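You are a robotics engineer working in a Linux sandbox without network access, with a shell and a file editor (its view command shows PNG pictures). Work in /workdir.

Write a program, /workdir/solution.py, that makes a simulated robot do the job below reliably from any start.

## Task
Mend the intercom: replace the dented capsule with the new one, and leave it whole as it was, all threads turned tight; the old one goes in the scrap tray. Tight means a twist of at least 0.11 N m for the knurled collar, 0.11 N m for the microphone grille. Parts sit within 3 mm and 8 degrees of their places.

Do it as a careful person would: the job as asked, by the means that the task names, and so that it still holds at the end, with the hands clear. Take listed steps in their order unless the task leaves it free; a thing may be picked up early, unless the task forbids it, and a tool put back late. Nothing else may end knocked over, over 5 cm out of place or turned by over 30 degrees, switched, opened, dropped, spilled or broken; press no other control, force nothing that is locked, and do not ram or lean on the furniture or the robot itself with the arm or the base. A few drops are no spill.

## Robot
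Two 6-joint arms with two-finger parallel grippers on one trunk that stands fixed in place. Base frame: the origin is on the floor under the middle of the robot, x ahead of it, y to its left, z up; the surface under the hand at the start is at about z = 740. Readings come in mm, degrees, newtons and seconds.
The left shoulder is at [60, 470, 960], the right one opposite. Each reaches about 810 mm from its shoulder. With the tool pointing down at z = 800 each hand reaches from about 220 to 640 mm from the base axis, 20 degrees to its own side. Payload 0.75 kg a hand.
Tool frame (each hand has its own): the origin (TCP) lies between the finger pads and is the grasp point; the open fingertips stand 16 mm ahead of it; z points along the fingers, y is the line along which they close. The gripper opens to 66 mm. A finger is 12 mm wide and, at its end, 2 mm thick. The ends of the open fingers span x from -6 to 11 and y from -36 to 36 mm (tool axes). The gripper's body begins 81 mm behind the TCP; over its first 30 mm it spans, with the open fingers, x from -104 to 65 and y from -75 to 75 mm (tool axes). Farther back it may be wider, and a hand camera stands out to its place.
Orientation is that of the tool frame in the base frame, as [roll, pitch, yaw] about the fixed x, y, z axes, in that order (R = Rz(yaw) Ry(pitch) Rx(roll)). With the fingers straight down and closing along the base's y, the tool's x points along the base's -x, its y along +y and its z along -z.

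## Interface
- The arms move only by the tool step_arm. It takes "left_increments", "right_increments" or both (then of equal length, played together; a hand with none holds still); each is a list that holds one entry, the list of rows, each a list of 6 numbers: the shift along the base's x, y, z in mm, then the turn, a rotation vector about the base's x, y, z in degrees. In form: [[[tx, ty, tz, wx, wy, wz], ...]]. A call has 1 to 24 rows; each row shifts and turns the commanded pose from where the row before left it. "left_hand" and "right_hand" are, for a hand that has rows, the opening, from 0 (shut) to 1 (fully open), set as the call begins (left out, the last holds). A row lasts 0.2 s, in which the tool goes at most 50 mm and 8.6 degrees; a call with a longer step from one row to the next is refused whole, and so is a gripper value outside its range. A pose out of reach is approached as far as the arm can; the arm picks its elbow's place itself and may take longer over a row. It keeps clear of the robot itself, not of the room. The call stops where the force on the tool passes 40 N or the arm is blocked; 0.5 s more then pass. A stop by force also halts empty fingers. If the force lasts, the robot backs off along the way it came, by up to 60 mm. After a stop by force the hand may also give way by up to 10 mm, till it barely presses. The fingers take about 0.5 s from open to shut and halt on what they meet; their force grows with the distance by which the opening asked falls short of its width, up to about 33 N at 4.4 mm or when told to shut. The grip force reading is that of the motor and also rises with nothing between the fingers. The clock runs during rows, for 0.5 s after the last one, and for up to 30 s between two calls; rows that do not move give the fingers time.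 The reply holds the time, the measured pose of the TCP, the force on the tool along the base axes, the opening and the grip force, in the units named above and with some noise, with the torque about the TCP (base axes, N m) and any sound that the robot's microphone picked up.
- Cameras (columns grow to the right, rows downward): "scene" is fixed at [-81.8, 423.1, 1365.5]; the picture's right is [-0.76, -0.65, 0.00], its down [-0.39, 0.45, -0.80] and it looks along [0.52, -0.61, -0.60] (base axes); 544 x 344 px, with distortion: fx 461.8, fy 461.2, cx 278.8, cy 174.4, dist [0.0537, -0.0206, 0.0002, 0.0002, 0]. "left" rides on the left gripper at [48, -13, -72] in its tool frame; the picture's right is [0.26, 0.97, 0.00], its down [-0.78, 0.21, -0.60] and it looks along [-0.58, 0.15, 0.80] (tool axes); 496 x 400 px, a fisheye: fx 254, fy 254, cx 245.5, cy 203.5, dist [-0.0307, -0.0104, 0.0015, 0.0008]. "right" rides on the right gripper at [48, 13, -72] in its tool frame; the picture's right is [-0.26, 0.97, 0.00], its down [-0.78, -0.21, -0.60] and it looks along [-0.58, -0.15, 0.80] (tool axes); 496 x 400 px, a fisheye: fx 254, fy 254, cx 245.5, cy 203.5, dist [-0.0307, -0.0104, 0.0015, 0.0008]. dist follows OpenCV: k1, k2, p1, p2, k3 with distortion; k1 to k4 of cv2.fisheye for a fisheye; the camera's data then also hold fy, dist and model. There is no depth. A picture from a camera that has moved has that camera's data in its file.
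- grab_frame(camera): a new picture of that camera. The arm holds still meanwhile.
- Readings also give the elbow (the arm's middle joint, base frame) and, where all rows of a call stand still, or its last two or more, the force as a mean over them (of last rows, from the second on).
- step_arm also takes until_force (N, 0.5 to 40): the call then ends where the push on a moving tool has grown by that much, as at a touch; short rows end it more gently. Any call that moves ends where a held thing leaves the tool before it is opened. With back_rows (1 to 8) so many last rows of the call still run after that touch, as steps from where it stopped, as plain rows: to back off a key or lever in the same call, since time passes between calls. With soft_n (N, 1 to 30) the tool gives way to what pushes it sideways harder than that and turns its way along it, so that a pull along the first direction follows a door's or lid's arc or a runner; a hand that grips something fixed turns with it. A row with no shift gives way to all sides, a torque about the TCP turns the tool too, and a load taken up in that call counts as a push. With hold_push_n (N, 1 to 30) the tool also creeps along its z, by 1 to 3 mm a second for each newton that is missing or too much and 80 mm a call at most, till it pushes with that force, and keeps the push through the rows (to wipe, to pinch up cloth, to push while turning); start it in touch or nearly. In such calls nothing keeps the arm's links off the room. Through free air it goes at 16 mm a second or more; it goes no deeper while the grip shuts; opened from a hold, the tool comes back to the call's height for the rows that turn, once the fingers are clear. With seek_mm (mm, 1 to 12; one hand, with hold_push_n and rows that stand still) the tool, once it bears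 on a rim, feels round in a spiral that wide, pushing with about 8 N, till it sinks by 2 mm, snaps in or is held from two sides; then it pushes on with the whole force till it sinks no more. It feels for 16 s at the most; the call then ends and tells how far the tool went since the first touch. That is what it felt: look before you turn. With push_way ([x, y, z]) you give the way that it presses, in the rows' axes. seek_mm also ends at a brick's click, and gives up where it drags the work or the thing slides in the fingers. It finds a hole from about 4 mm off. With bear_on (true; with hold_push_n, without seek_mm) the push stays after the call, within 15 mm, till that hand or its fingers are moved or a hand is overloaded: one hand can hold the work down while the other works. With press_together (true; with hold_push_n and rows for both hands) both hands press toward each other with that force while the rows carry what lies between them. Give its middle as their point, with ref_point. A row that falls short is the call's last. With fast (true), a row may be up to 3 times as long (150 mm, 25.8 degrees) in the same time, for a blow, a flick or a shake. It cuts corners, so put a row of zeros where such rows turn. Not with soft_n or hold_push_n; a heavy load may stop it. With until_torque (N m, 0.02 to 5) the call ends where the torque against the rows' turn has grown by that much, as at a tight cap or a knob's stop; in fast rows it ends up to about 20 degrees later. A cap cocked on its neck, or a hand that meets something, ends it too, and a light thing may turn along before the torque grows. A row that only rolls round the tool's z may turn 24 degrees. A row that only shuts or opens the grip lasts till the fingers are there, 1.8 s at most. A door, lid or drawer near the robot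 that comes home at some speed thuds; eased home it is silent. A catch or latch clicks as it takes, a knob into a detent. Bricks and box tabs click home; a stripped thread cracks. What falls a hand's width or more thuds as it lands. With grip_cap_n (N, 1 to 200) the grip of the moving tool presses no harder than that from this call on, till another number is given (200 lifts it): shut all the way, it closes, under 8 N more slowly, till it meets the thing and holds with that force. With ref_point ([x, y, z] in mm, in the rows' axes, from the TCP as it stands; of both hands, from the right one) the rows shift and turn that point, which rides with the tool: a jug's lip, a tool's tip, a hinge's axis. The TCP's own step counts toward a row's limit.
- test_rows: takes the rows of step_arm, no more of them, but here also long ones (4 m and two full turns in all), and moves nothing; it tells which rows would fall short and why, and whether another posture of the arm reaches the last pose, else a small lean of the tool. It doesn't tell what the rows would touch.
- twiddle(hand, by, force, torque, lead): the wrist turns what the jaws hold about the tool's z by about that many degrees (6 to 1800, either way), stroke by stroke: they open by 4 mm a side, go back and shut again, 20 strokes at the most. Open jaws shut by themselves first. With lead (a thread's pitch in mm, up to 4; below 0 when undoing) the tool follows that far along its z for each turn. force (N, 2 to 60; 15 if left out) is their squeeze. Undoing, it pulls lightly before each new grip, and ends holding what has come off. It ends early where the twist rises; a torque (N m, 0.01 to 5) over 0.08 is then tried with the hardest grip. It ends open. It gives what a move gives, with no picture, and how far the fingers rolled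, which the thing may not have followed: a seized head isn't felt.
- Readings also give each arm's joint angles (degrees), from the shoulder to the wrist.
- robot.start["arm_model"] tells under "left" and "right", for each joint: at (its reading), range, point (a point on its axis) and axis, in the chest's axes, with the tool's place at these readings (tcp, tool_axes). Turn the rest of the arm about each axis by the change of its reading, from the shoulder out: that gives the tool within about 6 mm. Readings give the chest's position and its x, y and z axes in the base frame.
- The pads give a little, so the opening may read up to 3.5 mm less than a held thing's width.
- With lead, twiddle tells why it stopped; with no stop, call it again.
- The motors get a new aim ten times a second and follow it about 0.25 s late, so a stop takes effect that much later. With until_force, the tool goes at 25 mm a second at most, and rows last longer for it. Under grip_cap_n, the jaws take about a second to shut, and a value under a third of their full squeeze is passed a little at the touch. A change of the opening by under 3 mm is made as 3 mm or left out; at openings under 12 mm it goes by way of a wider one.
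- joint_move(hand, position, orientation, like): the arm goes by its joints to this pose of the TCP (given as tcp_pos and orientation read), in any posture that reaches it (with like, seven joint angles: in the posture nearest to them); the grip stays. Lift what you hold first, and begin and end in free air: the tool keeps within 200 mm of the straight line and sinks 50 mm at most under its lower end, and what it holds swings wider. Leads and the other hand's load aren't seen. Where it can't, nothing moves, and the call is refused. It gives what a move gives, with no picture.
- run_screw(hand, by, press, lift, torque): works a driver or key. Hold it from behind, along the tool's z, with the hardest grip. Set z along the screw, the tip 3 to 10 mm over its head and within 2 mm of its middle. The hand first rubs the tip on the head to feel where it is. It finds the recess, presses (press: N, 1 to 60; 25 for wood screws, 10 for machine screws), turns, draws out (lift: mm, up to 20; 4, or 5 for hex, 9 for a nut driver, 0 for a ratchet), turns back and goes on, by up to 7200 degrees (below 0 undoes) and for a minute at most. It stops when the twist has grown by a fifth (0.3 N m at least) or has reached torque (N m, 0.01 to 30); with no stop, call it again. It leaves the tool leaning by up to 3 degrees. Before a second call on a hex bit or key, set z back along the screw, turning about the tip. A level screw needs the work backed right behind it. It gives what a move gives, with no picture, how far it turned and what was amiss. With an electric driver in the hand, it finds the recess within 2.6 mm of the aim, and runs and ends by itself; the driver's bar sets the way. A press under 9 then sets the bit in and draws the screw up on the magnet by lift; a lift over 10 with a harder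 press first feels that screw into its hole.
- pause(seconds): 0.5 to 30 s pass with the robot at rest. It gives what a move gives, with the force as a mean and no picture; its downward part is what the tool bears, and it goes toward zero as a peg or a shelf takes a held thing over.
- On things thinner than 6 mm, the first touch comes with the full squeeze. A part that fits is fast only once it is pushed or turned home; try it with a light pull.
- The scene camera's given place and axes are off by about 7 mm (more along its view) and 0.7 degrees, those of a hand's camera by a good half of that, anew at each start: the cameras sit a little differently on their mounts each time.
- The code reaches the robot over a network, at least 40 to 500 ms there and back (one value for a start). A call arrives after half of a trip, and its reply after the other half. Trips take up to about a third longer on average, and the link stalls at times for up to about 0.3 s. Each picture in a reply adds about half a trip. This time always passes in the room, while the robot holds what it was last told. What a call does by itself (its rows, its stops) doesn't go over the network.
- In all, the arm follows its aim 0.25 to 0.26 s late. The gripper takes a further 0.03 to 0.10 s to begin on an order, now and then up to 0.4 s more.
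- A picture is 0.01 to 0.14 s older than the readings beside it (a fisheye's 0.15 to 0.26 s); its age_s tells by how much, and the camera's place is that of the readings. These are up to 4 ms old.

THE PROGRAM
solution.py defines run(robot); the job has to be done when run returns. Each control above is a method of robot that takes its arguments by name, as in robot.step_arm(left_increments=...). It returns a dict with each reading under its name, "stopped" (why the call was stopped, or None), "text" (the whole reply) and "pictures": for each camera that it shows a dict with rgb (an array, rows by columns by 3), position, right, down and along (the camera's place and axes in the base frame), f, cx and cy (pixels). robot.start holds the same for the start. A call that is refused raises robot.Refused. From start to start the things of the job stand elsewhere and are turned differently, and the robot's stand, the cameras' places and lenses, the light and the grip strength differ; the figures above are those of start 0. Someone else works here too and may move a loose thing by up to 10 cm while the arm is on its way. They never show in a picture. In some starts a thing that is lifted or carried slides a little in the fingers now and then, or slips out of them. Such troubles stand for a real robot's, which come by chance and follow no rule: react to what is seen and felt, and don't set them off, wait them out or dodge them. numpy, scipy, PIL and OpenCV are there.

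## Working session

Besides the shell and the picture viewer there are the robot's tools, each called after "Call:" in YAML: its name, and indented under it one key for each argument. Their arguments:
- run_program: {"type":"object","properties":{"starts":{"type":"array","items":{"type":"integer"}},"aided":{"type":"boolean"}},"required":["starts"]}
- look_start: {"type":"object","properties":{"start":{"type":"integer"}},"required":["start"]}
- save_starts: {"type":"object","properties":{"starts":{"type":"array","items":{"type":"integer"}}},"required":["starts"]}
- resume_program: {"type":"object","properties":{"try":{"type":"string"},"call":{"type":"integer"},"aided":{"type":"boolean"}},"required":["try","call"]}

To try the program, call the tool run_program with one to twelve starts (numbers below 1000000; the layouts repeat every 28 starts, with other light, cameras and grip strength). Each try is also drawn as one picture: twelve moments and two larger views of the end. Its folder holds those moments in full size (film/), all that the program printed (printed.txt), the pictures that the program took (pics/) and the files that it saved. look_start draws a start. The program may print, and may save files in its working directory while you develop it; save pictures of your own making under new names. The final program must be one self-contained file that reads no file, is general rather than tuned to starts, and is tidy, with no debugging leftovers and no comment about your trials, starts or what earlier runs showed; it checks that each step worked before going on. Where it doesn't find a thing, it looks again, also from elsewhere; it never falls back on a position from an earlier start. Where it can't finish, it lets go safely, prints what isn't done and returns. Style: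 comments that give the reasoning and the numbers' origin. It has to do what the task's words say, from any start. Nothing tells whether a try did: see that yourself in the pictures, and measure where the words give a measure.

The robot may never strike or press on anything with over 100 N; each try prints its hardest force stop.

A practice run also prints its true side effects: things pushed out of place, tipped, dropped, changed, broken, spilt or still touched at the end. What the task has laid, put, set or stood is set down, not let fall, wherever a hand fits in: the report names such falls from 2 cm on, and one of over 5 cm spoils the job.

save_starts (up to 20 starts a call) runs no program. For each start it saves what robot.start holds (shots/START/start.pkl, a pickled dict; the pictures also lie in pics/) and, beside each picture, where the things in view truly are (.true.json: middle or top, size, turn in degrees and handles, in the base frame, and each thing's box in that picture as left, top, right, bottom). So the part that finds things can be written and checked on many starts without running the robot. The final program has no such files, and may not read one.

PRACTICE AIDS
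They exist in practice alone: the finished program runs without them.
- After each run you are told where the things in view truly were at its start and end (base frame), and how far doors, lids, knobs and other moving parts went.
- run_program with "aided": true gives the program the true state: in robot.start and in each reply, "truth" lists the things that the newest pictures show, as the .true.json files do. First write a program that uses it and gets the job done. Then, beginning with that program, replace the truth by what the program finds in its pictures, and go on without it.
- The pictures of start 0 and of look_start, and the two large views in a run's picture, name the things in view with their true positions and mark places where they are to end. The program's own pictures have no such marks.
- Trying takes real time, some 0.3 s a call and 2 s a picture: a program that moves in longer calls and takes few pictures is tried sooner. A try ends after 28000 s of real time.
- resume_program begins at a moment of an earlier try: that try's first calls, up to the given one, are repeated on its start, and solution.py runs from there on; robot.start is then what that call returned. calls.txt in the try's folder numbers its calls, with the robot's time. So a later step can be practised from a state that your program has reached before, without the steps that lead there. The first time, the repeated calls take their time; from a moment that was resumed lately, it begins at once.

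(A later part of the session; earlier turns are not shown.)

```bash
cd /workdir && cat dev/p20_shape.py dev/p25_parts.py
```

```text
# ---------------------------------------------------------------- round things

class Shape:
    """A turned body. The profile (radius, height in mm) runs from the foot outward and up.

    marks are further circles that show as a line: creases and changes of colour. mouth is the radius
    of a hole in its foot. paint gives, for each colour, some circles on the surface that have it;
    the first colour is the most telling.
    """

    def __init__(self, profile, marks=(), plain=(), mouth=0., **paint):
        self.profile, self.paint, self.mouth = np.array(profile, float), paint, mouth
        self.marks = np.array([*marks] + [(mouth, 0)] * (mouth > 0), float).reshape(-1, 2)
        self.plain = set(plain)     # corners (2 i) and faces (2 i + 1) whose outline does not show
        self.radius, self.height = self.profile.max(0)
        self.foot = self.profile[:, 1].min()
        # The section, drawn at 4 px a mm and pared a little, tells what lies inside the body.
        section = np.zeros((int(4 * (self.height - self.foot)) + 5, int(4 * self.radius) + 5), np.uint8)
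        cv2.fillPoly(section, [np.round(4 * (self.profile - [0, self.foot]) + [0, 2]).astype(np.int32)], 1)
        self.section = cv2.erode(section, np.ones((3, 3), np.uint8)) > 0

    def holds(self, points):
        h, w = self.section.shape
        u = np.round(4 * np.hypot(points[..., 0], points[..., 1])).astype(int)
        v = np.round(4 * (points[..., 2] - self.foot) + 2).astype(int)
        return self.section[np.clip(v, 0, h - 1), np.minimum(u, w - 1)]

    def outline(self, eye, spacing):
        """Points and tangents of the lines seen from the eye (own axes), spacing px apart."""
        off, bearing = np.hypot(eye[0], eye[1]) + 1e-9, np.arctan2(eye[1], eye[0])
        run = np.diff(self.profile, axis=0)
        out = unit(run[:, ::-1] * [1, -1])
        found = []

        def step(r, z):
            return spacing * max(np.hypot(off, eye[2] - z), r) / 254

        def circle(r, z):
            a = np.linspace(0, 2 * np.pi, max(int(2 * np.pi * r / step(r, z)), 12), endpoint=False)
            c, s = np.cos(a + bearing), np.sin(a + bearing)
            return np.cos(a), np.c_[r * c, r * s, np.full(len(a), z)], np.c_[-s, c, 0 * a]

        for i, (r, z) in enumerate(self.profile[:-1]):
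            before = i - 1 if i or np.allclose(self.profile[0], self.profile[-1]) else None
            convex = before is not None and run[before, 0] * run[i, 1] - run[before, 1] * run[i, 0] > 0
            if r > 0 and convex and 2 * i not in self.plain:
                cos, points, tangents = circle(r, z)
                faces = [n[0] * (off * cos - r) + n[1] * (eye[2] - z) > 0 for n in (out[before], out[i])]
                rim = faces[0] != faces[1]
                found.append((points[rim], tangents[rim]))
            cos = (r - out[i, 1] * (eye[2] - z) / out[i, 0]) / off if out[i, 0] > 0.05 else 2
            if abs(cos) < 1 and 2 * i + 1 not in self.plain:
                count = int(norm(run[i]) * 0.6 / step(r, z)) + 1
                rz = self.profile[i] + run[i] * (np.arange(count)[:, None] + 0.5) / count
                for a in (bearing + np.arccos(cos), bearing - np.arccos(cos)):
                    lift = np.array([[np.cos(a), np.sin(a), 0], [0, 0, 1]])
                    found.append((rz @ lift, np.tile(unit(run[i]) @ lift, (count, 1))))
        found += [circle(r, z)[1:] for r, z in self.marks] + [(np.zeros((0, 3)),) * 2]
        return np.concatenate([f[0] for f in found]), np.concatenate([f[1] for f in found])


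class Body:
    """Shapes stacked on one axis, as (shape, height), with the place of the foot and the axis."""

    def __init__(self, stack, foot, axis=UP):
        self.stack = [(stack, 0.)] if isinstance(stack, Shape) else list(stack)
        self.foot, self.axis = np.array(foot, float), unit(axis)
        self.profile = np.concatenate([shape.profile + [0, z] for shape, z in self.stack])
        self.radius, self.height = self.profile.max(0)
        self.middle = self.at(self.height / 2)

    def at(self, height):
        return self.foot + self.axis * height

    def moved(self, R, t):
        return Body(self.stack, R @ self.foot + t, R @ self.axis)

    def axes(self):
        return np.array(across(self.axis) + (self.axis,))

    def lowest(self):
        """The height of its lowest point."""
        return self.foot[2] + (self.profile @ [-norm(self.axis[:2]), self.axis[2]]).min()

    def hides(self, points, eye):
        """Which of the points have this body between them and the eye."""
        axes = self.axes()
        points, eye = (points - self.foot) @ axes.T, (eye - self.foot) @ axes.T
        reach = np.r_[np.arange(0.8, 12, 0.8), np.arange(12, 150, 2.5)]
        way = points[:, None] + unit(eye - points)[:, None] * reach[None, :, None]
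        return np.any([shape.holds(way - UP * z).any(1) for shape, z in self.stack], 0)

    def visible(self, view, points, others):
        seen = view.shows(view.project(points))
        for body in (self,) + tuple(others):
            seen[seen] = ~body.hides(points[seen], view.t)
        return seen

    def coat(self, view, others=()):
        """Its visible patches of paint, as (colour, points)."""
        a = np.linspace(0, 2 * np.pi, 16, endpoint=False)
        circle, patches = np.c_[np.cos(a), np.sin(a)] @ self.axes()[:2], []
        for shape, base in self.stack:
            for colour, circles in shape.paint.items():
                points = np.concatenate([self.at(base + z) + r * circle for r, z in circles])
                patches.append((colour, points[self.visible(view, points, others)]))
        return [(colour, points) for colour, points in patches if len(points) > 2]

    def outline(self, view, others=(), spacing=2.5):
        """The visible lines: points, their pixels, and their normals in the picture."""
        axes = self.axes()
        eye = axes @ (view.t - self.foot)
        found = [shape.outline(eye - UP * z, spacing) for shape, z in self.stack]
        points = np.concatenate([f[0] + UP * z for f, (_, z) in zip(found, self.stack)]) @ axes + self.foot
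        tangents = np.concatenate([f[1] for f in found]) @ axes
        seen = self.visible(view, points, others)
        points, pixels = points[seen], view.project(points[seen])
        return points, pixels, unit(view.project(points + 0.1 * tangents[seen]) - pixels)[:, ::-1] * [1, -1]


def painted(view, coat, move=lambda points: points):
    """How well the picture has the colours of a coat, from 0 to 1."""
    shares = [view.sample(view.project(move(points)), view.likeness(colour)).mean(-1) for colour, points in coat]
    return np.mean(shares, 0) if shares else 0.


def fit(view, body, shift=10., tilt=3., others=(), reaches=(5, 3, 2, 1.5)):
    """Moves the body till its outline lies on the edges in the picture.

    shift (mm) and tilt (degrees, about each axis) tell how far it may be from where it is given;
    each is one number or three. The answer carries `support`, the share of its outline that met an
    edge, and `match`, the geometric mean of that and of how well the colours agree.
    """
    prior = 1 / np.r_[shift * np.ones(3), tilt * np.ones(3)] ** 2
    total, now, support = np.zeros(6), Body(body.stack, body.foot, body.axis), 0.
    for reach in reaches:
        points, pixels, normals = now.outline(view, others)
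        if len(points) < 15:
            support = 0.
            break
        gap, contrast = view.edges(pixels, normals, reach)
        moves = list(np.eye(3)) + [np.cross(a, points - now.middle) * np.pi / 180 for a in np.eye(3)]
        A = np.stack([((view.project(points + 0.05 * m) - pixels) * normals).sum(1) / 0.05 for m in moves], 1)
        weight, change = np.clip((contrast - 0.025) / 0.15, 0, 1), np.zeros(6)
        for scale in np.geomspace(0.6 * reach, 0.25 * reach, 6):
            # Neighbouring points share their errors, so each counts as good to about 1 px only.
            w = weight / (1 + ((gap - A @ change) / scale) ** 2) ** 2
            change = np.linalg.solve(A.T @ (A * w[:, None]) + np.diag(prior), A.T @ (w * gap) - prior * total)
        total += change
        axis = turn(change[3:]) @ now.axis
        now = Body(body.stack, now.middle + change[:3] - axis * body.height / 2, axis)
        support = float(np.mean((np.abs(gap - A @ change) < 0.7) & (weight > 0.1)))
    now.support, now.match = support, float(np.sqrt(support * painted(view, now.coat(view, others))))
    return now


def slide(view, body, spans, others=(), keep=3):
    """Tries the body at all sums of some shifts, each given as (step, steps to either side).

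    Gives the best few that lie apart, as (score, body).
    """
    points, _, normals = body.outline(view, others, 4)
    if len(points) < 8:
        return [(0., body)]
    points, normals = (a[::len(points) // 120 + 1] for a in (points, normals))
    counts = np.stack(np.meshgrid(*[np.arange(-n, n + 1) for _, n in spans]), -1).reshape(-1, 1, len(spans))
    shifts = counts @ np.array([step for step, _ in spans], float)
    pixels = view.project(points + shifts)
    score = view.response(pixels, normals).mean(1) + 0.5 * painted(view, body.coat(view, others), shifts.__add__)
    best = []
    for _ in range(keep):
        i = score.argmax()
        best.append((score[i], Body(body.stack, body.foot + shifts[i, 0], body.axis)))
        score[np.linalg.norm(pixels[:, ::8] - pixels[i, ::8], axis=2).mean(1) < 3] = -1
    return best


def search(view, body, radius, depth=0., shift=10., tilt=3., others=(), plane=UP):
    """Like fit, for a body that may be radius mm away in a plane (given by its normal) and depth mm along the sight.

    The depth should be short, since a rim that is near looks much like a wider one farther off.
    """
    sight = body.middle - view.t
    pace = 1.3 * norm(sight) / view.f[0]
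    spans = [(pace * a, int(np.ceil(radius / pace))) for a in across(plane)]
    spans.append((0.03 * sight, int(np.ceil(depth / (0.03 * norm(sight))))))
    tries = [fit(view, b, shift, tilt, others, (3, 2, 1.5)) for _, b in slide(view, body, spans, others)]
    return max(tries, key=lambda b: b.support + b.match)


def gaping(view, body):
    """The contrast round the mouth of a body that seems to stand on its head."""
    a = np.linspace(0, 2 * np.pi, 32, endpoint=False)
    circle = np.c_[np.cos(a), np.sin(a)] @ body.axes()[:2] * body.stack[0][0].mouth
    pixels = view.project(body.foot + circle)
    contrast = view.edges(pixels, unit(view.project(body.foot + 1.01 * circle) - pixels), 1.5, 1)[1]
    return float(np.percentile(contrast, 35))


def resting(stack, table):
    """The ways in which a body can rest on the table: upright, on its head, and on its side."""
    def laid(axis):
        return Body(stack, UP * (table - Body(stack, 0 * UP, axis).lowest()), axis)

    side = min((turn([0, t, 0]) @ UP for t in range(80, 110)), key=lambda axis: laid(axis).middle[2])
    return [laid(axis) for axis in [UP, -UP] + [turn(UP * yaw) @ side for yaw in range(0, 360, 20)]]


def find(view, stack, table, allowed, others=(), high=6.):
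    """Looks for a body on the table, or so high over it, starting from the patches of its colours; best fit first."""
    poses, tries, seeds = resting(stack, table), [], []
    size = view.f[0] * poses[0].radius / (view.t[2] - table)        # px, roughly
    for colour in list(poses[0].stack[0][0].paint)[:2]:
        patch = cv2.GaussianBlur(view.likeness(colour), (0, 0), 0.3 * size)
        rows, columns = np.nonzero((patch == ndimage.maximum_filter(patch, int(2 * size))) & (patch > 0.08))
        pixels = np.c_[columns, rows][np.argsort(-patch[rows, columns])]
        pixels = pixels[view.rays(pixels)[:, 2] < -0.5]
        seeds += [pixel for pixel in pixels if allowed(view.on_plane(pixel, poses[0].middle))][:4]
    for pixel in seeds:
        for pose in poses:
            body = pose.moved(np.eye(3), view.on_plane(pixel, pose.middle) - pose.middle)
            pace = 2 * norm(body.middle - view.t) / view.f[0]
            steps = int(0.6 * max(body.radius, body.height) / pace) + 1
            tries += slide(view, body, [(pace * a, steps) for a in np.eye(3)[:2]], others, 1)
    tries.sort(key=lambda t: -t[0])
    found = [search(view, body, 3, 8, 10, (2, 2, 10), others)
             for way in (1, 0, -1) for _, body in [t for t in tries if round(t[1].axis[2]) == way][:3]]
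    for body in found:
        # It must not float. Seen from above, head and foot look alike; upright is likelier.
        gap = body.lowest() - table
        body.match += 0.05 * min(body.axis[2], 0) - 0.015 * max(-gap - 8, gap - high, 0)
    return sorted(found, key=lambda body: -body.match)


# ---------------------------------------------------------------- the parts

class Part(Shape):
    """A shape that gets handled.

    seat: the height of its foot over the stand's foot; entry: the same where the close fit begins.
    thread: by how much a threaded part rests higher before it is screwed down.
    grip: where the pads take it, over its own foot.
    x: where its axis lies across the pads, in tool axes; what gets turned must lie on the tool's axis.
    force, shut: the squeeze in N and the opening asked; the foam and the rubber go out of round in a harder grip.
    """

    def __init__(self, name, *shape, seat, entry, grip, x, thread=0., force=200., shut=0., **paint):
        super().__init__(*shape, **paint)
        self.name, self.seat, self.entry, self.thread = name, seat, entry, thread
        self.grip, self.x, self.force, self.shut = grip, x, force, shut
        self.opening = min(2 * self.radius + 17, 66.)


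# Profiles measured in hand-camera pictures from many sides (radius, height in mm).
STAND = Shape([(0, 0), (55.7, 0.6), (56, 9.1), (24.7, 15.7), (18.8, 21.7), (24.6, 54.3), (24.6, 62), (0, 62)],
              [(23.9, 19.6), (56, 9.1)], range(7, 13), blue=[(52, 10), (42, 12.2), (32, 14.3)])
BOSS = Shape([(0, 0), (20.5, 0), (21.1, 4.6), (19, 6), (0, 6)], (), (2, 5, 6))
SOCKET = Shape([(0, 0), (14, 0), (13.7, 7.1), (8.2, 7.1), (8.2, 1), (0, 1)], [(8.2, 7.15)], (2, 6))
BARE = [(STAND, 0), (BOSS, 62), (SOCKET, 68)]
OLD = Part('dented capsule',
           [(0, 0), (7.7, 0), (7.7, 7), (13.1, 7), (13, 8.1), (10.2, 8.6), (9.8, 30.2), (0, 30.2)], [(9.2, 30.3)],
           seat=69, entry=76, grip=21.5, x=4, brown=[(10.1, 17), (10, 25), (6, 30.2)], black=[(7.7, 3), (4, 0)])
NEW = Part('new capsule',
           [(0, 0), (7.9, 0), (7.9, 7), (13.1, 7), (12.8, 8), (10.2, 8.6), (10.2, 28.9), (7.5, 31), (0, 31)],
           [(7.2, 31), (10.3, 19.4), (10.2, 23.9)], seat=69, entry=76, grip=15.5, x=3,
           yellow=[(4, 31)], black=[(7.9, 3), (4, 0)], blue=[(10.2, 21.6)], brass=[(11.7, 8.3), (11, 7)])
RING = Part('shock ring', [(10.4, 0), (13.5, 0), (13.4, 5.5), (10.4, 5.7), (10.4, 0)],
            seat=78, entry=100, grip=6.5, x=4, shut=22.5, orange=[(13.5, 2.7), (12, 5.6), (12, 0)])
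COLLAR = Part('knurled collar', [(14, 0), (17.9, 0), (17.8, 18.3), (10.4, 19.4), (10.4, 16), (14, 16), (14, 0)], (), (0, 10),
              seat=68, entry=85, grip=9, x=0, thread=2.3,
              brass=[(17.9, 6), (17.9, 13), (15.5, 18.7), (12.5, 19.1), (16, 0)])
FILTER = Part('pop filter', [(0, 0), (17.2, 0), (16.9, 16.2), (14, 21.1), (0, 21.6)],
              mouth=10.6, seat=88, entry=100, grip=11, x=3, force=10., shut=31.,
              yellow=[(17.1, 8), (11, 21.3), (5, 21.5), (14, 0)])
GRILLE = Part('grille', [(0, 0), (25.1, 0), (25.1, 47.3), (22.5, 54.5), (0, 57)], [(22.3, 54.7), (25.1, 0)], (2, 7),
              mouth=21.6, seat=62, entry=68, grip=27, x=0, thread=2.3,
              steel=[(25.1, 10), (25.1, 25), (25.1, 40), (18, 55), (9, 56), (23.3, 0)])
STACKING = [(OLD, NEW), (RING,), (COLLAR,), (FILTER,), (GRILLE,)]       # as the leaflet shows it
```

```bash
cd /workdir && cat dev/p15_mount.py dev/p30_arm.py
```

```text
# ---------------------------------------------------------------- the hand cameras

# The right camera's nominal place and axes in the tool frame; the left one is its mirror image.
MOUNT_AT = np.array([48.3, 12.9, -72.])
MOUNT_AXES = np.array([[-0.2559, -0.7758, -0.5768], [0.9667, -0.2052, -0.1528], [0.0002, -0.5967, 0.8025]])
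# Three straight edges of each finger (back, end, pad) as the hand's own camera sees them, measured
# in its pictures: two points each, in tool axes, y counted outward from the pad. The finger on the
# camera's side comes first.
FINGER_EDGES = np.array([
    [[[8.16, 2.04, 15.11], [15.07, 17.0, -19.51]],
     [[6.75, -0.04, 15.93], [1.69, -0.14, 15.64]],
     [[-2.47, 0.06, 13.91], [-22.38, 5.5, -40.67]]],
    [[[8.14, 2.3, 14.75], [15.21, 16.83, -19.69]],
     [[6.77, -0.01, 15.9], [1.71, -0.12, 15.67]],
     [[-2.51, 0.12, 13.83], [-22.6, 5.9, -40.62]]]])


class Mount:
    """Where a hand's camera truly sits on its gripper; its own fingers serve as the gauge."""

    def __init__(self, hand):
        self.side = 1 if hand == 'right' else -1
        self.nominal = np.diag([1, self.side, 1]) @ Rotation.from_matrix(MOUNT_AXES).as_matrix() @ np.diag([self.side, 1, 1])
        self.R, self.t, self.grey = self.nominal, MOUNT_AT * [1, self.side, 1], 0.

    def fingers(self, width):
        """The ends of the six finger edges at this opening."""
        ends = FINGER_EDGES.copy()
        ends[..., 1] = (ends[..., 1] + width / 2) * np.array([1, -1])[:, None, None] * self.side
        return ends

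    def finger_lines(self, view, width):
        points, tangents = [], []
        for finger, ends in zip((self.side, -self.side), self.fingers(width)):
            for (a, b), count in zip(ends, (25, 6, 40)):
                points.append(a + (b - a) * np.linspace(0, 1, count)[:, None])
                tangents.append(np.tile(finger * unit(b - a), (count, 1)))
        points = np.concatenate(points)
        pixels = view.project(points)
        normals = unit(view.project(points + 0.1 * np.concatenate(tangents)) - pixels)[:, ::-1] * [1, -1]
        inward = np.tile(np.repeat([-1, 1, 1], (25, 6, 40)), 2)
        return points, pixels, normals * inward[:, None]

    def calibrate(self, shots):
        """Fits the mount to (picture, opening) pairs; gives the share of the edges that was met."""
        start = MOUNT_AT * [1, self.side, 1]
        views = [(View(picture, self.nominal, start), width) for picture, width in shots]
        view, width = views[0]
        tints = view.tint[~view.hidden]     # the brighter half of the picture is nearly all mat
        self.grey = np.median(tints[tints[:, 2] > np.median(tints[:, 2])], 0)
        points, _, normals = (a[::2] for a in self.finger_lines(view, width))
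        grid = np.stack(np.meshgrid(np.arange(-12., 13), np.arange(-12., 13), np.arange(-12., 13, 2)), -1).reshape(-1, 3)
        pixels, light = view.project(points - grid[:, None]), np.log(view.smooth.mean(2) + 10)
        darker = view.sample(pixels - 2.5 * normals, light) - view.sample(pixels + 2.5 * normals, light)
        error = np.r_[grid[np.clip(darker, -0.5, 0.5).mean(1).argmax()], 0, 0, 0]
        prior = 1 / np.r_[4, 4, 4, 0.3, 0.3, 0.3] ** 2      # the mounts' stated scatter, mm and degrees
        for reach in (5, 3, 2, 2):
            rows, gaps, weights = [], [], []
            for view, width in views:
                view.R, view.t = turn(error[3:]) @ self.nominal, start + error[:3]
                points, pixels, normals = self.finger_lines(view, width)
                gap, contrast = view.edges(pixels, normals, reach, -1)
                moves = list(np.eye(3)) + [np.cross(a, points - view.t) * np.pi / 180 for a in np.eye(3)]
                rows.append(np.stack([((view.project(points - 0.05 * m) - pixels) * normals).sum(1) / 0.05
                                      for m in moves], 1))
                gaps.append(gap)
                weights.append((contrast > 0.25) & view.shows(pixels))
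            A, gap, weight = np.concatenate(rows), np.concatenate(gaps), np.concatenate(weights)
            change = np.zeros(6)
            for scale in np.geomspace(0.5 * reach, 0.15 * reach, 5):
                w = 0.5 * weight / (1 + ((gap - A @ change) / scale) ** 2)
                change = np.linalg.solve(A.T @ (A * w[:, None]) + np.diag(prior), A.T @ (w * gap) - prior * error)
            error = error + change
        self.R, self.t = turn(error[3:]) @ self.nominal, start + error[:3]
        return float(np.mean(weight & (np.abs(gap - A @ change) < 0.6)))

    def view(self, picture, width):
        """The picture in tool axes, with the fingers blanked out."""
        view = View(picture, self.R, self.t, self.grey)
        mask = np.zeros(view.hidden.shape, np.uint8)
        for finger, (back, end, pad) in zip((self.side, -self.side), self.fingers(width)):
            y = finger * width / 2
            corners = np.array([[10, y, 16], end[1], pad[0], pad[1] + 0.55 * (pad[1] - pad[0]),
                                [20, y + finger * 60, -70], [36, y + finger * 30, -45], back[1], back[0]])
            rim = np.concatenate([np.linspace(a, b, 8) for a, b in zip(corners, np.roll(corners, -1, 0))])
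            cv2.fillPoly(mask, [np.round(view.project(rim)).astype(np.int32)], 1)
        view.hidden = view.hidden | (cv2.dilate(mask, np.ones((5, 5), np.uint8)) > 0)
        return view


# ---------------------------------------------------------------- the arms

JOINTS = [0, 1, 3, 4, 5, 6]     # the third of the seven readings is no joint
ROLL = 160.                     # the last joint's range, less a margin of 15 degrees
OPEN = 66.                      # mm between the open pads
# N m for each degree that a joint trails its aim, found by pressing on the table.
STIFF = np.array([0.75, 4.6, 4.0, 0.18, 0.65, 0.18])
SAG = np.array([0.4, 1.5, 1.2, 1., 1., 0.5])    # by so many degrees each joint's sag changes with posture and load


class Trouble(Exception):
    """A step did not work; the text tells what is amiss."""


class Lost(Trouble):
    """A thing is not where it should be."""

    def __init__(self, shape):
        super().__init__(f'the {getattr(shape, "name", "microphone")} is not where it was')
        self.shape = shape


def row_between(start, goal):
    """The row of step_arm that leads from one pose to another."""
    return np.r_[goal[0] - start[0], turn_of(goal[1] @ start[1].T)]


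class Arm:
    """One arm. Poses are (position, axes) as read, with the axes corrected by `lean`.

    Each joint trails its aim by a sag, plus or minus a slack that depends on the way it last
    went. Both are measured here and added to the aim, so that short moves run straight.
    """

    def __init__(self, robot, hand):
        self.robot, self.hand, self.model = robot, hand, robot.start['arm_model'][hand]
        self.mount, self.tilt = Mount(hand), np.zeros(3)
        self.shoulder = np.array(self.model['point'][1]) + robot.start['chest position']
        self.slack = np.array([0.1, 0.6, 0.35, 0.1, 0.2, 0.15])     # degrees, till measure_slack has run
        self.sag, self.way = np.zeros(6), np.zeros(6)
        self.usual = self.sag, self.slack
        self.aim, self.heard = None, ''
        self.read(robot.start)

    def read(self, reply):
        self.reply = reply
        self.heard += ' '.join(line for line in reply.get('text', '').splitlines() if line.startswith(('heard', 'stopped')))
        value = {key[len(self.hand) + 1:]: reply[key] for key in reply if key.startswith(self.hand + '_')}
        self.p = np.array(value['tcp_pos'], float)
        self.R_read = Rotation.from_euler('xyz', value['orientation'], degrees=True).as_matrix()
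        self.q = self.joints_for(self.p, self.R_read, np.array(value['joint angles'], float)[JOINTS])
        self.width = float(value['gripper_width'])
        self.force = np.array(value.get('mean force', value['ft_force']), float)
        self.torque = np.array(value['torque'], float)

    def bearing(self, p):
        return heading(p - self.shoulder)

    def lean(self, p):
        """How the tool truly leans from its reading. That stems from the joints, so it swings with the arm."""
        return turn(turn(UP * self.bearing(p)) @ self.tilt)

    @property
    def R(self):
        return self.lean(self.p) @ self.R_read

    def chain(self, q):
        """The tool's position and axes at these joint angles, and the joints' points and axes."""
        R, t = np.eye(3), np.array(self.robot.start['chest position'], float)
        points, axes = [], []
        for j, reading in zip(JOINTS, q):
            point, axis = np.array(self.model['point'][j]), unit(self.model['axis'][j])
            points.append(R @ point + t)
            axes.append(R @ axis)
            step = turn(axis * (reading - self.model['at'][j]))
            R, t = R @ step, t + R @ (point - step @ point)
        tool = Rotation.from_matrix(np.transpose(self.model['tool_axes'])).as_matrix()
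        return R @ self.model['tcp'] + t, R @ tool, np.array(points), np.array(axes)

    def joints_for(self, p, R, q):
        """The joint angles nearest to q that give this pose as read (Newton's method)."""
        for _ in range(25):
            at, axes_now, points, axes = self.chain(q)
            miss = np.r_[p - at, turn_of(R @ axes_now.T)]
            if np.abs(miss).max() < 1e-3:
                break
            jacobian = np.c_[np.radians(np.cross(axes, at - points)), axes].T
            step = np.linalg.solve(jacobian.T @ jacobian + 1e-4 * np.eye(6), jacobian.T @ miss)
            q = q + step * min(1, 25 / np.abs(step).max())
        return q

    def sync(self):
        """A joint move sets the commanded pose outright, so that it is known from then on."""
        for _ in range(3):
            p, R = self.chain(self.q + self.sag)[:2]
            p, orientation = p.round(1), Rotation.from_matrix(R).as_euler('xyz', degrees=True).round(1)
            self.read(self.robot.joint_move(hand=self.hand, position=p.tolist(), orientation=orientation.tolist(),
                                            like=np.insert(self.q, 2, 0).tolist()))
            self.aim, self.way = (p, Rotation.from_euler('xyz', orientation, degrees=True).as_matrix()), np.zeros(6)
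            if not self.reply['stopped']:
                return

    def wake(self):
        self.mount.calibrate([(self.robot.start['pictures'][self.hand], OPEN)])
        self.sync()
        self.grip(OPEN)

    def rest(self):
        """Goes from free air to a place in front of its shoulder, out of the other arm's way."""
        self.go(flat(self.p) + UP * max(self.p[2], self.shoulder[2]))
        self.go(self.shoulder * [1, 0.9, 1] + [200, 0, 110], DOWN)

    def send(self, goals, **options):
        """Leads the commanded pose through these poses, a row for each; tells if it was stopped.

        The robot takes rows to 0.1 mm and 0.01 degrees, so each makes up for the rounding of the last.
        """
        rows, aims = [], [self.aim]
        for goal in goals:
            row = row_between(aims[-1], goal)
            limit = 23 if norm(row[:3]) < 0.5 and norm(np.cross(row[3:], goal[1][:, 2])) < 0.05 else 8.4
            for parts in range(int(max(norm(row[:3]) / 48, norm(row[3:]) / limit)) + 1, 0, -1):
                row = row_between(aims[-1], goal) / parts
                shift, spin = row[:3].round(1), row[3:].round(2)
                rows.append([*shift.tolist(), *spin.tolist()])
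                aims.append((aims[-1][0] + shift, turn(spin) @ aims[-1][1]))
        for first in range(0, len(rows), 24):
            some = rows[first:first + 24]
            self.read(self.robot.step_arm(**{self.hand + '_increments': [some]}, **options))
            self.aim = aims[first + len(some)]
            if self.reply['stopped'] or 'out of reach' in self.reply['text']:
                self.sync()
                return True
        return False

    def path(self, p, R, pace, spin=8., ease=True):
        """Joint angles along the straight way to a pose, at most pace mm and spin degrees a row.

        The last joint turns on its own, the way round that keeps it in its range.
        """
        goal = self.lean(p).T @ R
        shift, tip = p - self.p, turn_of(swing(self.R_read[:, 2], goal[:, 2]))

        def along(shares):
            path = [self.q]
            for s in shares:
                path.append(self.joints_for(self.p + s * shift, turn(s * tip) @ self.R_read, path[-1]))

        end = along([0.25, 0.5, 0.75, 1])[-1, 5] + turn_of(self.R_read.T @ turn(-tip) @ goal)[2]
        end = np.clip(wrap(end), -ROLL - 8, ROLL + 8)
        count = max(norm(shift) / pace, (norm(tip) + abs(end - self.q[5])) / spin, 0.1)
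        count = int(np.ceil(count * (1.3 if ease else 1)))
        shares = np.arange(1, count + 1) / count
        if ease:
            # Slowing down at the end lets the joints catch up, so that the miss shows the sag.
            shares = shares + 0.9 * shares ** 2 * (1 - shares)
        path = along(shares)
        path[1:, 5] = self.q[5] + shares * (end - self.q[5])
        return path

    def reaches(self, p, R):
        """Whether this pose leaves the joints room for their slack, and keeps the arm off the robot."""
        path = self.path(p, R, 250, 45, ease=False)
        q = path[-1]
        # The wrist keeps 25 degrees from being straight, where its joints would spin.
        if not (25 < q[4] < 118 and abs(q[3]) < 110 and abs(q[5]) < ROLL + 7 and q[1] < self.model['range'][1][1] - 4):
            return False
        poses = [self.aim] + [self.chain(q)[:2] for q in path[1:]]
        rows = [row_between(*pair).tolist() for pair in zip(poses, poses[1:])]
        # The answer lists the rows that would fall short, then gives the reason in brackets.
        return f' {len(rows)} (' not in self.robot.test_rows(**{self.hand + '_increments': [rows]})['text']

    def follow(self, path, learn=1., relax=True, **options):
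        """Runs the joints along a path; a row of its own first takes up the slack.

        learn is the share of the miss that is put down to sag. relax ends with the aim in the
        middle of the slack, since a joint that is left at its edge creeps on.
        """
        aims, turned = [], path[0]
        for q in path[1:]:
            back = (np.abs(q - turned) > 0.03) & (np.sign(q - turned) != self.way)
            self.way = np.where(back, np.sign(q - turned), self.way)
            if back.any() and not aims:
                aims.append(turned + self.sag + self.slack * self.way)
            turned = np.where(np.sign(q - turned) == self.way, q, turned)
            aims.append(turned + self.sag + self.slack * self.way)
        way = self.way
        if relax:
            aims += [aims[-1], turned + self.sag]
            self.way = np.zeros(6)
        stopped = self.send([self.chain(q)[:2] for q in aims], **options)
        if not stopped:
            miss = learn * np.abs(way) * (turned - self.q)
            # After a long way the sag is new; after a short one, only the lead for that direction was off.
            change = np.maximum(miss * way / 2, -self.slack) * (np.abs(path[-1] - path[0]).max() < 4)
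            sag, slack = self.usual
            # The bounds keep a miss that stems from touching something from being learnt.
            self.sag = np.clip(self.sag + miss - change * way, sag - SAG, sag + SAG)
            self.slack = np.clip(self.slack + change, 0.5 * slack - 0.05, 1.5 * slack + 0.1).clip(0)
        return stopped

    def go(self, p, R=None, pace=35., spin=7.5, **options):
        if self.follow(self.path(np.asarray(p, float), self.R if R is None else R, pace, spin), **options):
            raise Trouble('the arm was stopped on its way')

    def settle(self, p, R, within=0.5, tip=0 * UP):
        """Goes to a pose in free air, so that a point (tool axes) is right within so many mm, or twice that in z.

        Each joint that moves stops about 0.15 degrees off, by chance. So the last of the miss is
        trimmed away with one joint for each direction, and only with those that are still off.
        """
        force = self.force
        for _ in range(3):
            if norm(self.force - force) > 18 or norm(p - self.p) < 2 and norm(turn_of(R @ self.R.T) * [1, 1, 0.3]) < 0.7:
                break
            self.go(p, R, pace=6, learn=0.6)
        trim = [0, 1, 4]        # waist, shoulder, wrist
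        for attempt in range(14):
            at = self.p + self.R @ tip
            _, _, points, axes = self.chain(self.q)
            moves = np.radians(np.cross(axes, at - points))[trim]
            step = np.linalg.solve(moves.T, p + R @ tip - at)
            off = np.abs(step) * np.linalg.norm(moves, axis=1) > within * (0.8 + 0.04 * attempt) * np.array([1, 2, 1])
            if not off.any():
                break
            step[off] = np.linalg.lstsq((moves[off] * [1, 1, 1 if off[1] else 0]).T, p + R @ tip - at, rcond=None)[0]
            # In free air the force reading changes by less than 10 N.
            if norm(p + R @ tip - at) > 10 or norm(self.force - force) > 18 or self.follow(
                    [self.q, self.q + np.eye(6)[trim].T @ np.clip(step * off, -1, 1)], learn=0.5):
                raise Trouble('the arm does not get to its place')

    def measure_slack(self):
        """Swings all joints by 2.5 degrees to and fro, well beyond their slack."""
        start, misses = self.q, []
        signs = np.array([1, -1, -1, 1, 1, 1])
        for way in (signs, -signs) * 3:
            goal = start + 1.25 * way
            self.follow(np.linspace(self.q, goal, 7), learn=0.)
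            misses.append(goal - self.q)
        to, fro = np.mean(misses[0::2], 0), np.mean(misses[1::2], 0)
        self.slack = np.clip(self.slack + signs * (to - fro) / 2, 0.02, 2)
        self.sag = self.sag + (to + fro) / 2
        self.usual = self.sag, self.slack

    def feel(self, goal, R, step=1.5):
        """Goes toward the goal step by step till it meets something, and tells if it did.

        Friction makes the robot's own force stop fire in free air, so a touch is told instead by
        the tool falling behind by 2.2 mm, or the force rising by 3.5 N over what it was on the way.
        """
        way, q, lags, forces = unit(goal - self.p), self.q, [], []
        for p in np.linspace(self.p, goal, int(norm(goal - self.p) / step) + 2)[1:]:
            q, before = self.joints_for(p, self.lean(p).T @ R, q), q
            stopped = self.follow(np.linspace(before, q, 3), learn=0., relax=False)
            lags.append((p - self.p) @ way)
            forces.append(-self.force @ way)
            if stopped or lags[-1] > 2.2 + np.clip(np.median(lags[:-2] or [0.5]), -1, 1.5) or (
                    len(forces) > 3 and forces[-1] > np.median(forces[1:-1]) + 3.5):
                return True
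        return False

    def push(self, force, start=None):
        """Pushes straight up (N; down if below 0) from the pose as read at the start; tells if stopped.

        A lower aim alone would push aside as well, since the joints differ in stiffness. The
        height and the roll are taken as they are now, so that the force lasts where the work yields.
        """
        p, R = start or (self.p, self.R_read)
        q = np.r_[self.joints_for(flat(p) + UP * self.p[2], R, self.q)[:5], self.q[5]]
        at, _, points, axes = self.chain(q)
        lead = np.cross(axes, at - points)[:, 2] * force / 1000 / STIFF
        self.way = np.zeros(6)
        return self.send([self.chain(q + self.sag + lead + self.slack * np.clip(lead / 0.1, -1, 1))[:2]] * 3)

    def relax(self):
        self.push(0)

    def roll(self, degrees):
        """Turns the last joint alone, which keeps the tool's place and any push."""
        p, R = self.aim
        return self.send([(p, R @ turn(UP * a)) for a in np.linspace(0, degrees, int(abs(degrees) / 20) + 2)[1:]])

    def stir(self, radius):
        """Leads the aim twice round a level circle, rolling to and fro so that friction can't hold it."""
        p, R = self.aim
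        return self.send([(p + radius * min(1, i / 4, (24 - i) / 2) * turn(30 * i * UP) @ X,
                           R @ turn(-15 * np.sin(np.pi * i / 6) * UP)) for i in range(1, 25)])

    def rock(self, vector, pivot):
        """Turns the aim by a rotation vector about a point."""
        (p, R), count = self.aim, int(norm(vector) / 2) + 1
        steps = [turn(vector * (i + 1) / count) for i in range(count)]
        return self.send([(pivot + step @ (p - pivot), step @ R) for step in steps])

    def grip(self, width, force=200.):
        """Opens to this width, or shuts (0) with at most this force."""
        self.send([self.aim], **{self.hand + '_hand': min(width / OPEN, 1.)}, grip_cap_n=force)

    def look(self):
        """A picture from the hand. It is up to 0.26 s old, but each call ends with half a second of rest."""
        picture = self.robot.grab_frame(camera=self.hand)['pictures'][self.hand]
        given, view = View(picture), self.mount.view(picture, self.width)
        R = given.R @ self.mount.nominal.T
        view.read = R, given.t - R @ (MOUNT_AT * [1, self.mount.side, 1])
        return self.placed(view)

    def placed(self, view):
        """Puts the camera where the reading that came with its picture, and the lean, have it."""
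        view.tool = R, p = self.lean(view.read[1]) @ view.read[0], view.read[1]
        view.R, view.t = R @ self.mount.R, R @ self.mount.t + p
        return view
```

```bash
cd /workdir && cat dev/p40_scene.py; sed -n 1,200p dev/p50_hand.py
```

```text
# ---------------------------------------------------------------- the table

CELL = 5.       # mm; the grid covers all of the table that the right hand can reach
GRID = np.stack(np.meshgrid(np.arange(50, 750, CELL), np.arange(-800, 400, CELL), [0.], indexing='ij'), -1)[:, :, 0]
SLOPE, HALF, DEEP = np.radians(54), 210., 195.      # the leaflet's lean, half its width and its depth


def from_above(view, image, z):
    """A picture laid on the grid at height z, and the cells that it shows from steeper than 30 degrees."""
    points = GRID + UP * z
    pixels = view.project(points)
    shown = view.shows(pixels) & (unit(view.t - points)[..., 2] > 0.5)
    return view.sample(pixels, image.astype(np.float32)) * shown, shown


def find_slab(views, colour, size, z):
    """A flat oblong of one colour: the share of it that was seen, its middle and its turn."""
    maps = [from_above(view, view.likeness(colour), z) for view in views]
    votes = sum(np.minimum(4 * like, 2) - shown for like, shown in maps) / np.maximum(sum(m[1] for m in maps), 1)
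    offsets = np.stack(np.meshgrid(*[CELL * np.arange(-22, 23)] * 2, [0.], indexing='ij'), -1)[:, :, 0]
    best = (-1, None, 0)
    for yaw in range(0, 180, 6):
        out = (np.abs(offsets @ turn(UP * yaw))[..., :2] - np.array(size) / 2).max(2)
        inside, around = np.clip(0.5 - out / CELL, 0, 1), (out > 5) * (out < 20) * 1.
        # The colour must end at the oblong's edges, which rules out larger things.
        score = (cv2.filter2D(votes, -1, inside) - cv2.filter2D(np.maximum(votes, 0), -1, around)) / inside.sum()
        best = max(best, (score.max(), GRID.reshape(-1, 3)[score.argmax()] + UP * z, yaw), key=lambda b: b[0])
    return best


def find_mic(view, stack, table):
    """Tries the whole microphone at each large blue patch. The leaflet's drawings of it fit far worse."""
    labels, count = ndimage.label(cv2.GaussianBlur(view.likeness('blue'), (0, 0), 1.5) > 0.4)
    found = []
    for label in range(1, count + 1):
        pixels = np.argwhere(labels == label)[:, ::-1]
        if len(pixels) > 600 and view.rays(pixels)[:, 2].max() < -0.4:
            points = view.on_plane(pixels, UP * (table + 12))
            middle = flat(points.min(0) + points.max(0)) / 2
            found.append(search(view, Body(stack, middle + UP * table), 25, 20, tilt=2))
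    return found


def button_bearing(view, foot):
    """Where the red button lies on the stand, as a bearing from the axis; None if it is hidden."""
    a = np.radians(np.arange(0, 360, 1.5))
    points = foot + np.stack([np.c_[r * np.cos(a), r * np.sin(a), 0 * a + 13] for r in np.arange(32, 50, 2.)])
    pixels = view.project(points)
    u, v, _ = np.moveaxis(view.sample(pixels, view.tint), 2, 0)
    red = ((u > 0.45) & (v > -0.3 * u) & view.shows(pixels)).mean(0)
    if red.sum() < 3:
        return None
    return heading([red @ np.cos(a), red @ np.sin(a)])


def find_leaflet(views, mic):
    """The middle of the leaflet's foot, and its turn. The pictures show mat round its face, but none through it."""
    heights = (0, 25, 50)
    maps = [np.any([from_above(view, view.mat(), mic[2] + z) for view in views], 0) for z in heights]
    offsets = np.stack(np.meshgrid(*[CELL * np.arange(-54, 55)] * 2, [0.], indexing='ij'), -1)[:, :, 0]
    best = (-np.inf, None, 0)
    for yaw in range(-80, 81, 2):
        back, side, _ = np.moveaxis(offsets @ turn(UP * yaw), 2, 0)
        score = -1e3 * (np.linalg.norm(flat(GRID - mic), axis=2) > 400)
        for z, (free, shown) in zip(heights, maps):
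            depth, out = back - z / np.tan(SLOPE), np.abs(side) - HALF
            # The band lies on both sides of the foot and of the two ends, and counts the other way outside.
            band = (depth > (-5 if z else -25)) * (depth < 30) * (out < 40) * np.clip(np.maximum(-depth, out) / CELL, -1, 1)
            score = score + cv2.filter2D(2. * free - shown, -1, band, borderType=cv2.BORDER_CONSTANT)
        best = max(best, (score.max(), GRID.reshape(-1, 3)[score.argmax()] + UP * mic[2], yaw), key=lambda b: b[0])
    return best[1:]


class Table:
    """What the survey pictures show: the free mat and the leaflet, the only tall thing near the work."""

    def __init__(self, views, mic):
        self.z = mic[2]
        self.free = ndimage.binary_closing(np.any([from_above(view, view.mat(), self.z)[0] for view in views], 0))
        self.room = CELL * ndimage.distance_transform_edt(self.free)
        self.mat = ndimage.binary_closing(self.free, iterations=14)     # also under the things on it
        self.leaflet = find_leaflet(views, mic)

    def at(self, grid, points):
        index = np.clip(np.round((points - GRID[0, 0])[..., :2] / CELL).astype(int), 0, np.array(grid.shape) - 1)
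        return grid[index[..., 0], index[..., 1]]

    def off_leaflet(self, points):
        """How far these points are from the leaflet, whose ends are known to 15 mm only; below 0 inside it."""
        back, side, z = np.moveaxis((points - self.leaflet[0]) @ turn(UP * self.leaflet[1]), -1, 0)
        return np.max([z * np.cos(SLOPE) - back * np.sin(SLOPE), np.abs(side) - HALF - 15, back - DEEP - 15], 0)


# ---------------------------------------------------------------- handling things

PAD = 11.       # the pads take a part this far ahead of the TCP, 5 mm from their tips
TOOL = 200.     # from the wrist to the TCP
REACH = 585.    # from the shoulder to the wrist; at 606 mm the elbow is straight and has no control
NEAR = 300.     # nearer than this to the trunk's axis, a leaning hand would meet the robot itself
SWEEP = 120.    # the radius that the gripper's body sweeps as it rolls
MATCH = 0.46    # a fit on the right thing scores over 0.55, one on something else under 0.4
LEANS = (-60., 36.)     # beyond these, the gripper's body meets the table before the fingers do
BODY = np.array([(x, y, z) for x in np.linspace(-104, 65, 8) for y in np.linspace(-75, 75, 7) for z in (-81, -111)]
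                + [(x, y, z) for x in (-45, 0, 45) for y in (-45, 0, 45) for z in (-140, -170, -200)]
                + [(x, y, -66) for x in (35, 60) for y in (-26, 0, 26)])       # the gripper, the wrist and the camera


def pose(yaw, lean=0.):
    """Tool axes with the fingers closing level. With lean > 0, the hand lies toward yaw with its camera on top."""
    return turn(UP * yaw) @ turn(Y * lean) @ DOWN


class Hand:
    """The working hand among the things on the table; it takes them, carries them and sets them down."""

    def __init__(self, robot):
        self.arm, self.idle = Arm(robot, 'right'), Arm(robot, 'left')
        self.on = [OLD, RING, COLLAR, FILTER, GRILLE]       # the parts on the stand
        self.loose = {}                                     # the others, each as it was last seen
        self.held = None                                    # the body in the fingers, in tool axes
        self.foot = self.table = self.tray = None           # the stand's foot, and what the survey finds
        self.touched = False                                # whether the hand may have moved the stand unseen
        self.tries, self.dice = 0, np.random.default_rng(0)     # failed tries of this step; they vary the next

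    def mic(self):
        return Body(BARE + [(part, part.seat) for part in self.on], self.foot)

    def bodies(self, but=None):
        return [body for part, body in self.loose.items() if part is not but]

    def on_table(self, body):
        return body.moved(np.eye(3), UP * (self.table.z - body.lowest()))

    # ------------------------------------------------------------ planning

    def crowding(self, p, R, opening, target=None, arm=None):
        """A cost for the hand coming near the table, the leaflet or a thing, or the arm being stretched."""
        fingers = np.array([(x, side * min(opening / 2 + out, 75), z) for side in (-1, 1) for x, out, z in
                            ((10, 3, 16), (-3, 3, 14), (15, 17, -20), (-10, 17, -20), (-22, 28, -40), (30, 30, -45))])
        columns = [(b.middle, norm([b.radius, b.height / 2 * norm(b.axis[:2])]), 2 * b.middle[2] - b.lowest())
                   for b in self.bodies(target)]
        if target is not STAND:
            columns += [(self.foot, 25, self.foot[2] + self.mic().height), (self.foot, 56, self.foot[2] + 16)]
        wrist, shoulder = p - TOOL * R[:, 2], (arm or self.arm).shoulder
        cost = 5 * max(max(norm(wrist + UP * up - shoulder) for up in (0, 50)) - REACH, 0) ** 2
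        cost += max(NEAR - 40 - norm(flat(wrist)), 0) ** 2
        forearm = wrist + np.arange(0, 250, 25)[:, None] * unit(shoulder - wrist) - 30 * UP
        # The wanted gaps cover the error of a place seen from afar (about 10 mm) and of the tool's lean.
        for points, wanted in ((fingers @ R.T + p, 10), (forearm, 20), (BODY @ R.T + p, 25)):
            gaps = [self.table.off_leaflet(points)]
            gaps += [np.maximum(np.linalg.norm(flat(points - at), axis=1) - r, points[:, 2] - top) for at, r, top in columns]
            cost += sum(max(wanted - gap.min(), 0) ** 2 for gap in gaps)
            columns.append((self.tray[0], 75, self.table.z + 12))       # only the fingers may go into the tray
        return cost + max(self.table.z + 14 - points[:, 2].min(), 0) ** 2

    def choose(self, options, opening, target=None):
        """The best of some (cost, TCP, axes) that the arm reaches, with the crowding added to its cost."""
        ranked = []
        for cost, p, R in options:
            crowding = self.crowding(p, R, opening, target)
            if crowding < 400:      # that leaves the gripper's body a gap of 5 mm
                ranked.append((cost + crowding + 20 * self.tries * self.dice.random(), p, R))
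        for option in sorted(ranked, key=lambda option: option[0])[:40]:
            if self.arm.reaches(*option[1:]):
                return option
        raise Trouble('there is no room for the hand')

    def yaws(self, p):
        """All yaws, each with a small cost for leaving the one in which the lean was measured."""
        return [(abs(off) / 15, self.arm.bearing(p) + off) for off in range(-150, 151, 15)]

    def spots(self, room, reach=530.):
        """Free places on the mat within this reach, nearest to the microphone first."""
        points = GRID[::3, ::3][self.table.room[::3, ::3] > room] + UP * self.table.z
        away = lambda p: np.linalg.norm(flat(points - p), axis=1)
        good = ((away(self.arm.shoulder) > 330) & (away(self.arm.shoulder) < reach) & (away(0 * UP) > NEAR)
                & (away(self.foot) > 75 + room) & (away(self.tray[0]) > 80 + room)
                & (self.table.off_leaflet(points) > 30 + room) & (self.table.off_leaflet(points + 190 * UP) > SWEEP))
        for body in self.bodies():
            good &= away(body.middle) > 45 + room
        return points[good][np.argsort(away(self.foot)[good])]

    def resting_at(self, spot, R):
        """The TCP at which the held part, with the tool turned so, rests on a spot."""
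        hanging = self.held.moved(R, 0 * UP)
        return spot - flat(hanging.middle) - UP * hanging.lowest()

    # ------------------------------------------------------------ moving and looking

    def safe_height(self):
        """At this height of the TCP, fingers and load pass 15 mm over the tallest thing."""
        hang = max(norm(self.held.foot), norm(self.held.at(self.held.height))) if self.held else 0
        return self.foot[2] + self.mic().height + 15 + max(hang, 25)

    def detour(self, start, goal):
        """The waypoints, none or one, that take the gripper round the leaflet's corner on the shoulder's side."""
        def gap(*points):
            return min(self.table.off_leaflet(np.linspace(a, b, 20) + 81 * UP).min() for a, b in zip(points, points[1:]))

        wanted = min(SWEEP, gap(start, start), gap(goal, goal)) - 5
        if gap(start, goal) > wanted:
            return []
        inward = unit(flat(self.arm.shoulder - (start + goal) / 2))
        vias = [np.maximum(start + share * (goal - start) + out * inward, [NEAR - 40, -np.inf, 0])
                for out in range(20, 200, 20) for share in (0.5, 0.3, 0.7)]
        return [max(vias, key=lambda via: min(gap(start, via, goal), wanted))]

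    def travel(self, p, R):
        """Goes up, across and down."""
        arm = self.arm
        if norm(flat(p - arm.p)) > 25 or angle(R[:, 2], arm.R[:, 2]) > 10:
            z = self.safe_height()
            if arm.p[2] < z - 3:
                arm.go(flat(arm.p) + UP * z)
            over = flat(p) + UP * max(z, p[2])
            for via in self.detour(arm.p, over) if self.table else []:
                arm.go(via, pose(arm.bearing(via) - arm.q[5]))
            arm.go(over, R)
        elif angle(R[:, 0], arm.R[:, 0]) > 10:
            arm.go(flat(arm.p) + UP * max(arm.p[2], p[2]), R)
        arm.go(p, R, pace=20)

    def look_down(self, p, height, yaw=0., ahead=-15.):
        """A picture of a place, so far ahead of the fingers, or from as near as the arm and the leaflet allow."""
        R, back = pose(self.arm.bearing(p) + yaw), unit(flat(self.arm.shoulder - p))
        p = flat(p) + ahead * R[:, 0] + UP * (self.foot[2] + height)
        for _ in range(60):
            if norm(p + UP * TOOL - self.arm.shoulder) < REACH - 10 and (
                    self.table is None or self.table.off_leaflet(np.r_[BODY, [16 * UP]] @ R.T + p).min() > 30):
                break
            p = p + 5 * back
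        self.travel(np.maximum(p, [NEAR - 40, -np.inf, 0]), R)
        return self.arm.look()

    def see(self, view, body, radius, tilt=0.5):
        """The body as this picture shows it, within radius mm of where it should be."""
        others = [self.held.moved(*view.tool)] if self.held else []
        # Heights are read right to 4 mm with the tool upright, and to 16 mm with it leaning far.
        depth = min(radius, 4 + 14 * norm(view.tool[0][:2, 2]))
        seen = fit(view, search(view, body, radius, depth, tilt=tilt, others=others), tilt=tilt, others=others)
        if seen.match < MATCH:
            raise Lost(body.stack[0][0])
        return seen

    def see_mic(self, view, radius):
        """Updates the stand's place. The work is at its top, so any error of lean is left to its foot."""
        seen = self.see(view, self.mic(), radius, 2.)
        self.foot, self.touched = seen.at(seen.height - 10) - UP * (seen.height - 10), False
        return self.mic()

    def sitting(self, view, part):
        """How far over its seat a part sits on the stand; None if it is not there."""
        rest = [Body(BARE + [(other, other.seat) for other in self.on if other is not part], self.foot)]
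        seen = max((fit(view, Body(part, self.foot + UP * height), (0.3, 0.3, 3), 0.5, rest, (3, 2, 1.5))
                    for height in range(part.seat, part.entry + 4, 2)), key=lambda body: body.match)
        self.note = 'sit', part.name, seen.foot - self.foot - UP * part.seat, seen.support, seen.match
        return seen.foot[2] - self.foot[2] - part.seat if seen.match > MATCH else None

    def inspect(self, stack, place):
        """The body that lies at this place, if it is one of this kind. Its pose shows best from near by and aslant."""
        # The hand stands back to the side on which it has most room.
        def room(yaw):
            p = flat(place) + 50 * pose(self.arm.bearing(place) + yaw)[:, 0]
            return min(p[0] - NEAR, 0) + min(norm(flat(p - self.foot)) - 170, 0) - abs(yaw) / 10

        for yaw in sorted(range(-120, 121, 60), key=room)[:2:-1]:
            near = norm(flat(place - self.foot)) < 190
            view = self.look_down(place, max(110, near * (self.mic().height + 15)), yaw, 50)
            found = find(view, stack, self.table.z, lambda p: norm(flat(p - place)) < 50, [self.mic()], self.perch(place))
            if found and found[0].match > MATCH + 0.06:
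                return found[0]

    def perch(self, place):
        """How high over the mat a thing may lie here: the stand's foot, the board and the tray raise it."""
        return 6. if self.table.at(self.table.room, place) > 15 and norm(flat(place - self.foot)) > 70 else 20.

    def locate(self, part, near):
        """Looks for a loose part round a place, and then farther out."""
        stack, tried = self.loose[part].stack if part in self.loose else part, []

        def allowed(p):
            return (self.table.at(self.table.mat, p) and self.table.off_leaflet(p) > -5 and norm(flat(p - self.foot)) > 35
                    and all(norm(flat(p - body.middle)) > body.radius + 8 for body in self.bodies(part) + tried))

        self.arm.grip(OPEN)
        for offset in ((0, 0), (100, 0), (-100, 0), (0, -150), (0, 150), (-120, -150), (-120, 150), (0, -300), (0, 300)):
            view = self.look_down(near + turn(UP * self.arm.bearing(near))[:, :2] @ offset, 165)
            for body in find(view, stack, self.table.z, allowed, [self.mic()], 20.):
                if body.match > MATCH and allowed(body.middle):
                    tried.append(body)
                    seen = self.inspect(stack, body.middle)
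                    if seen:
                        self.loose[part] = seen
```

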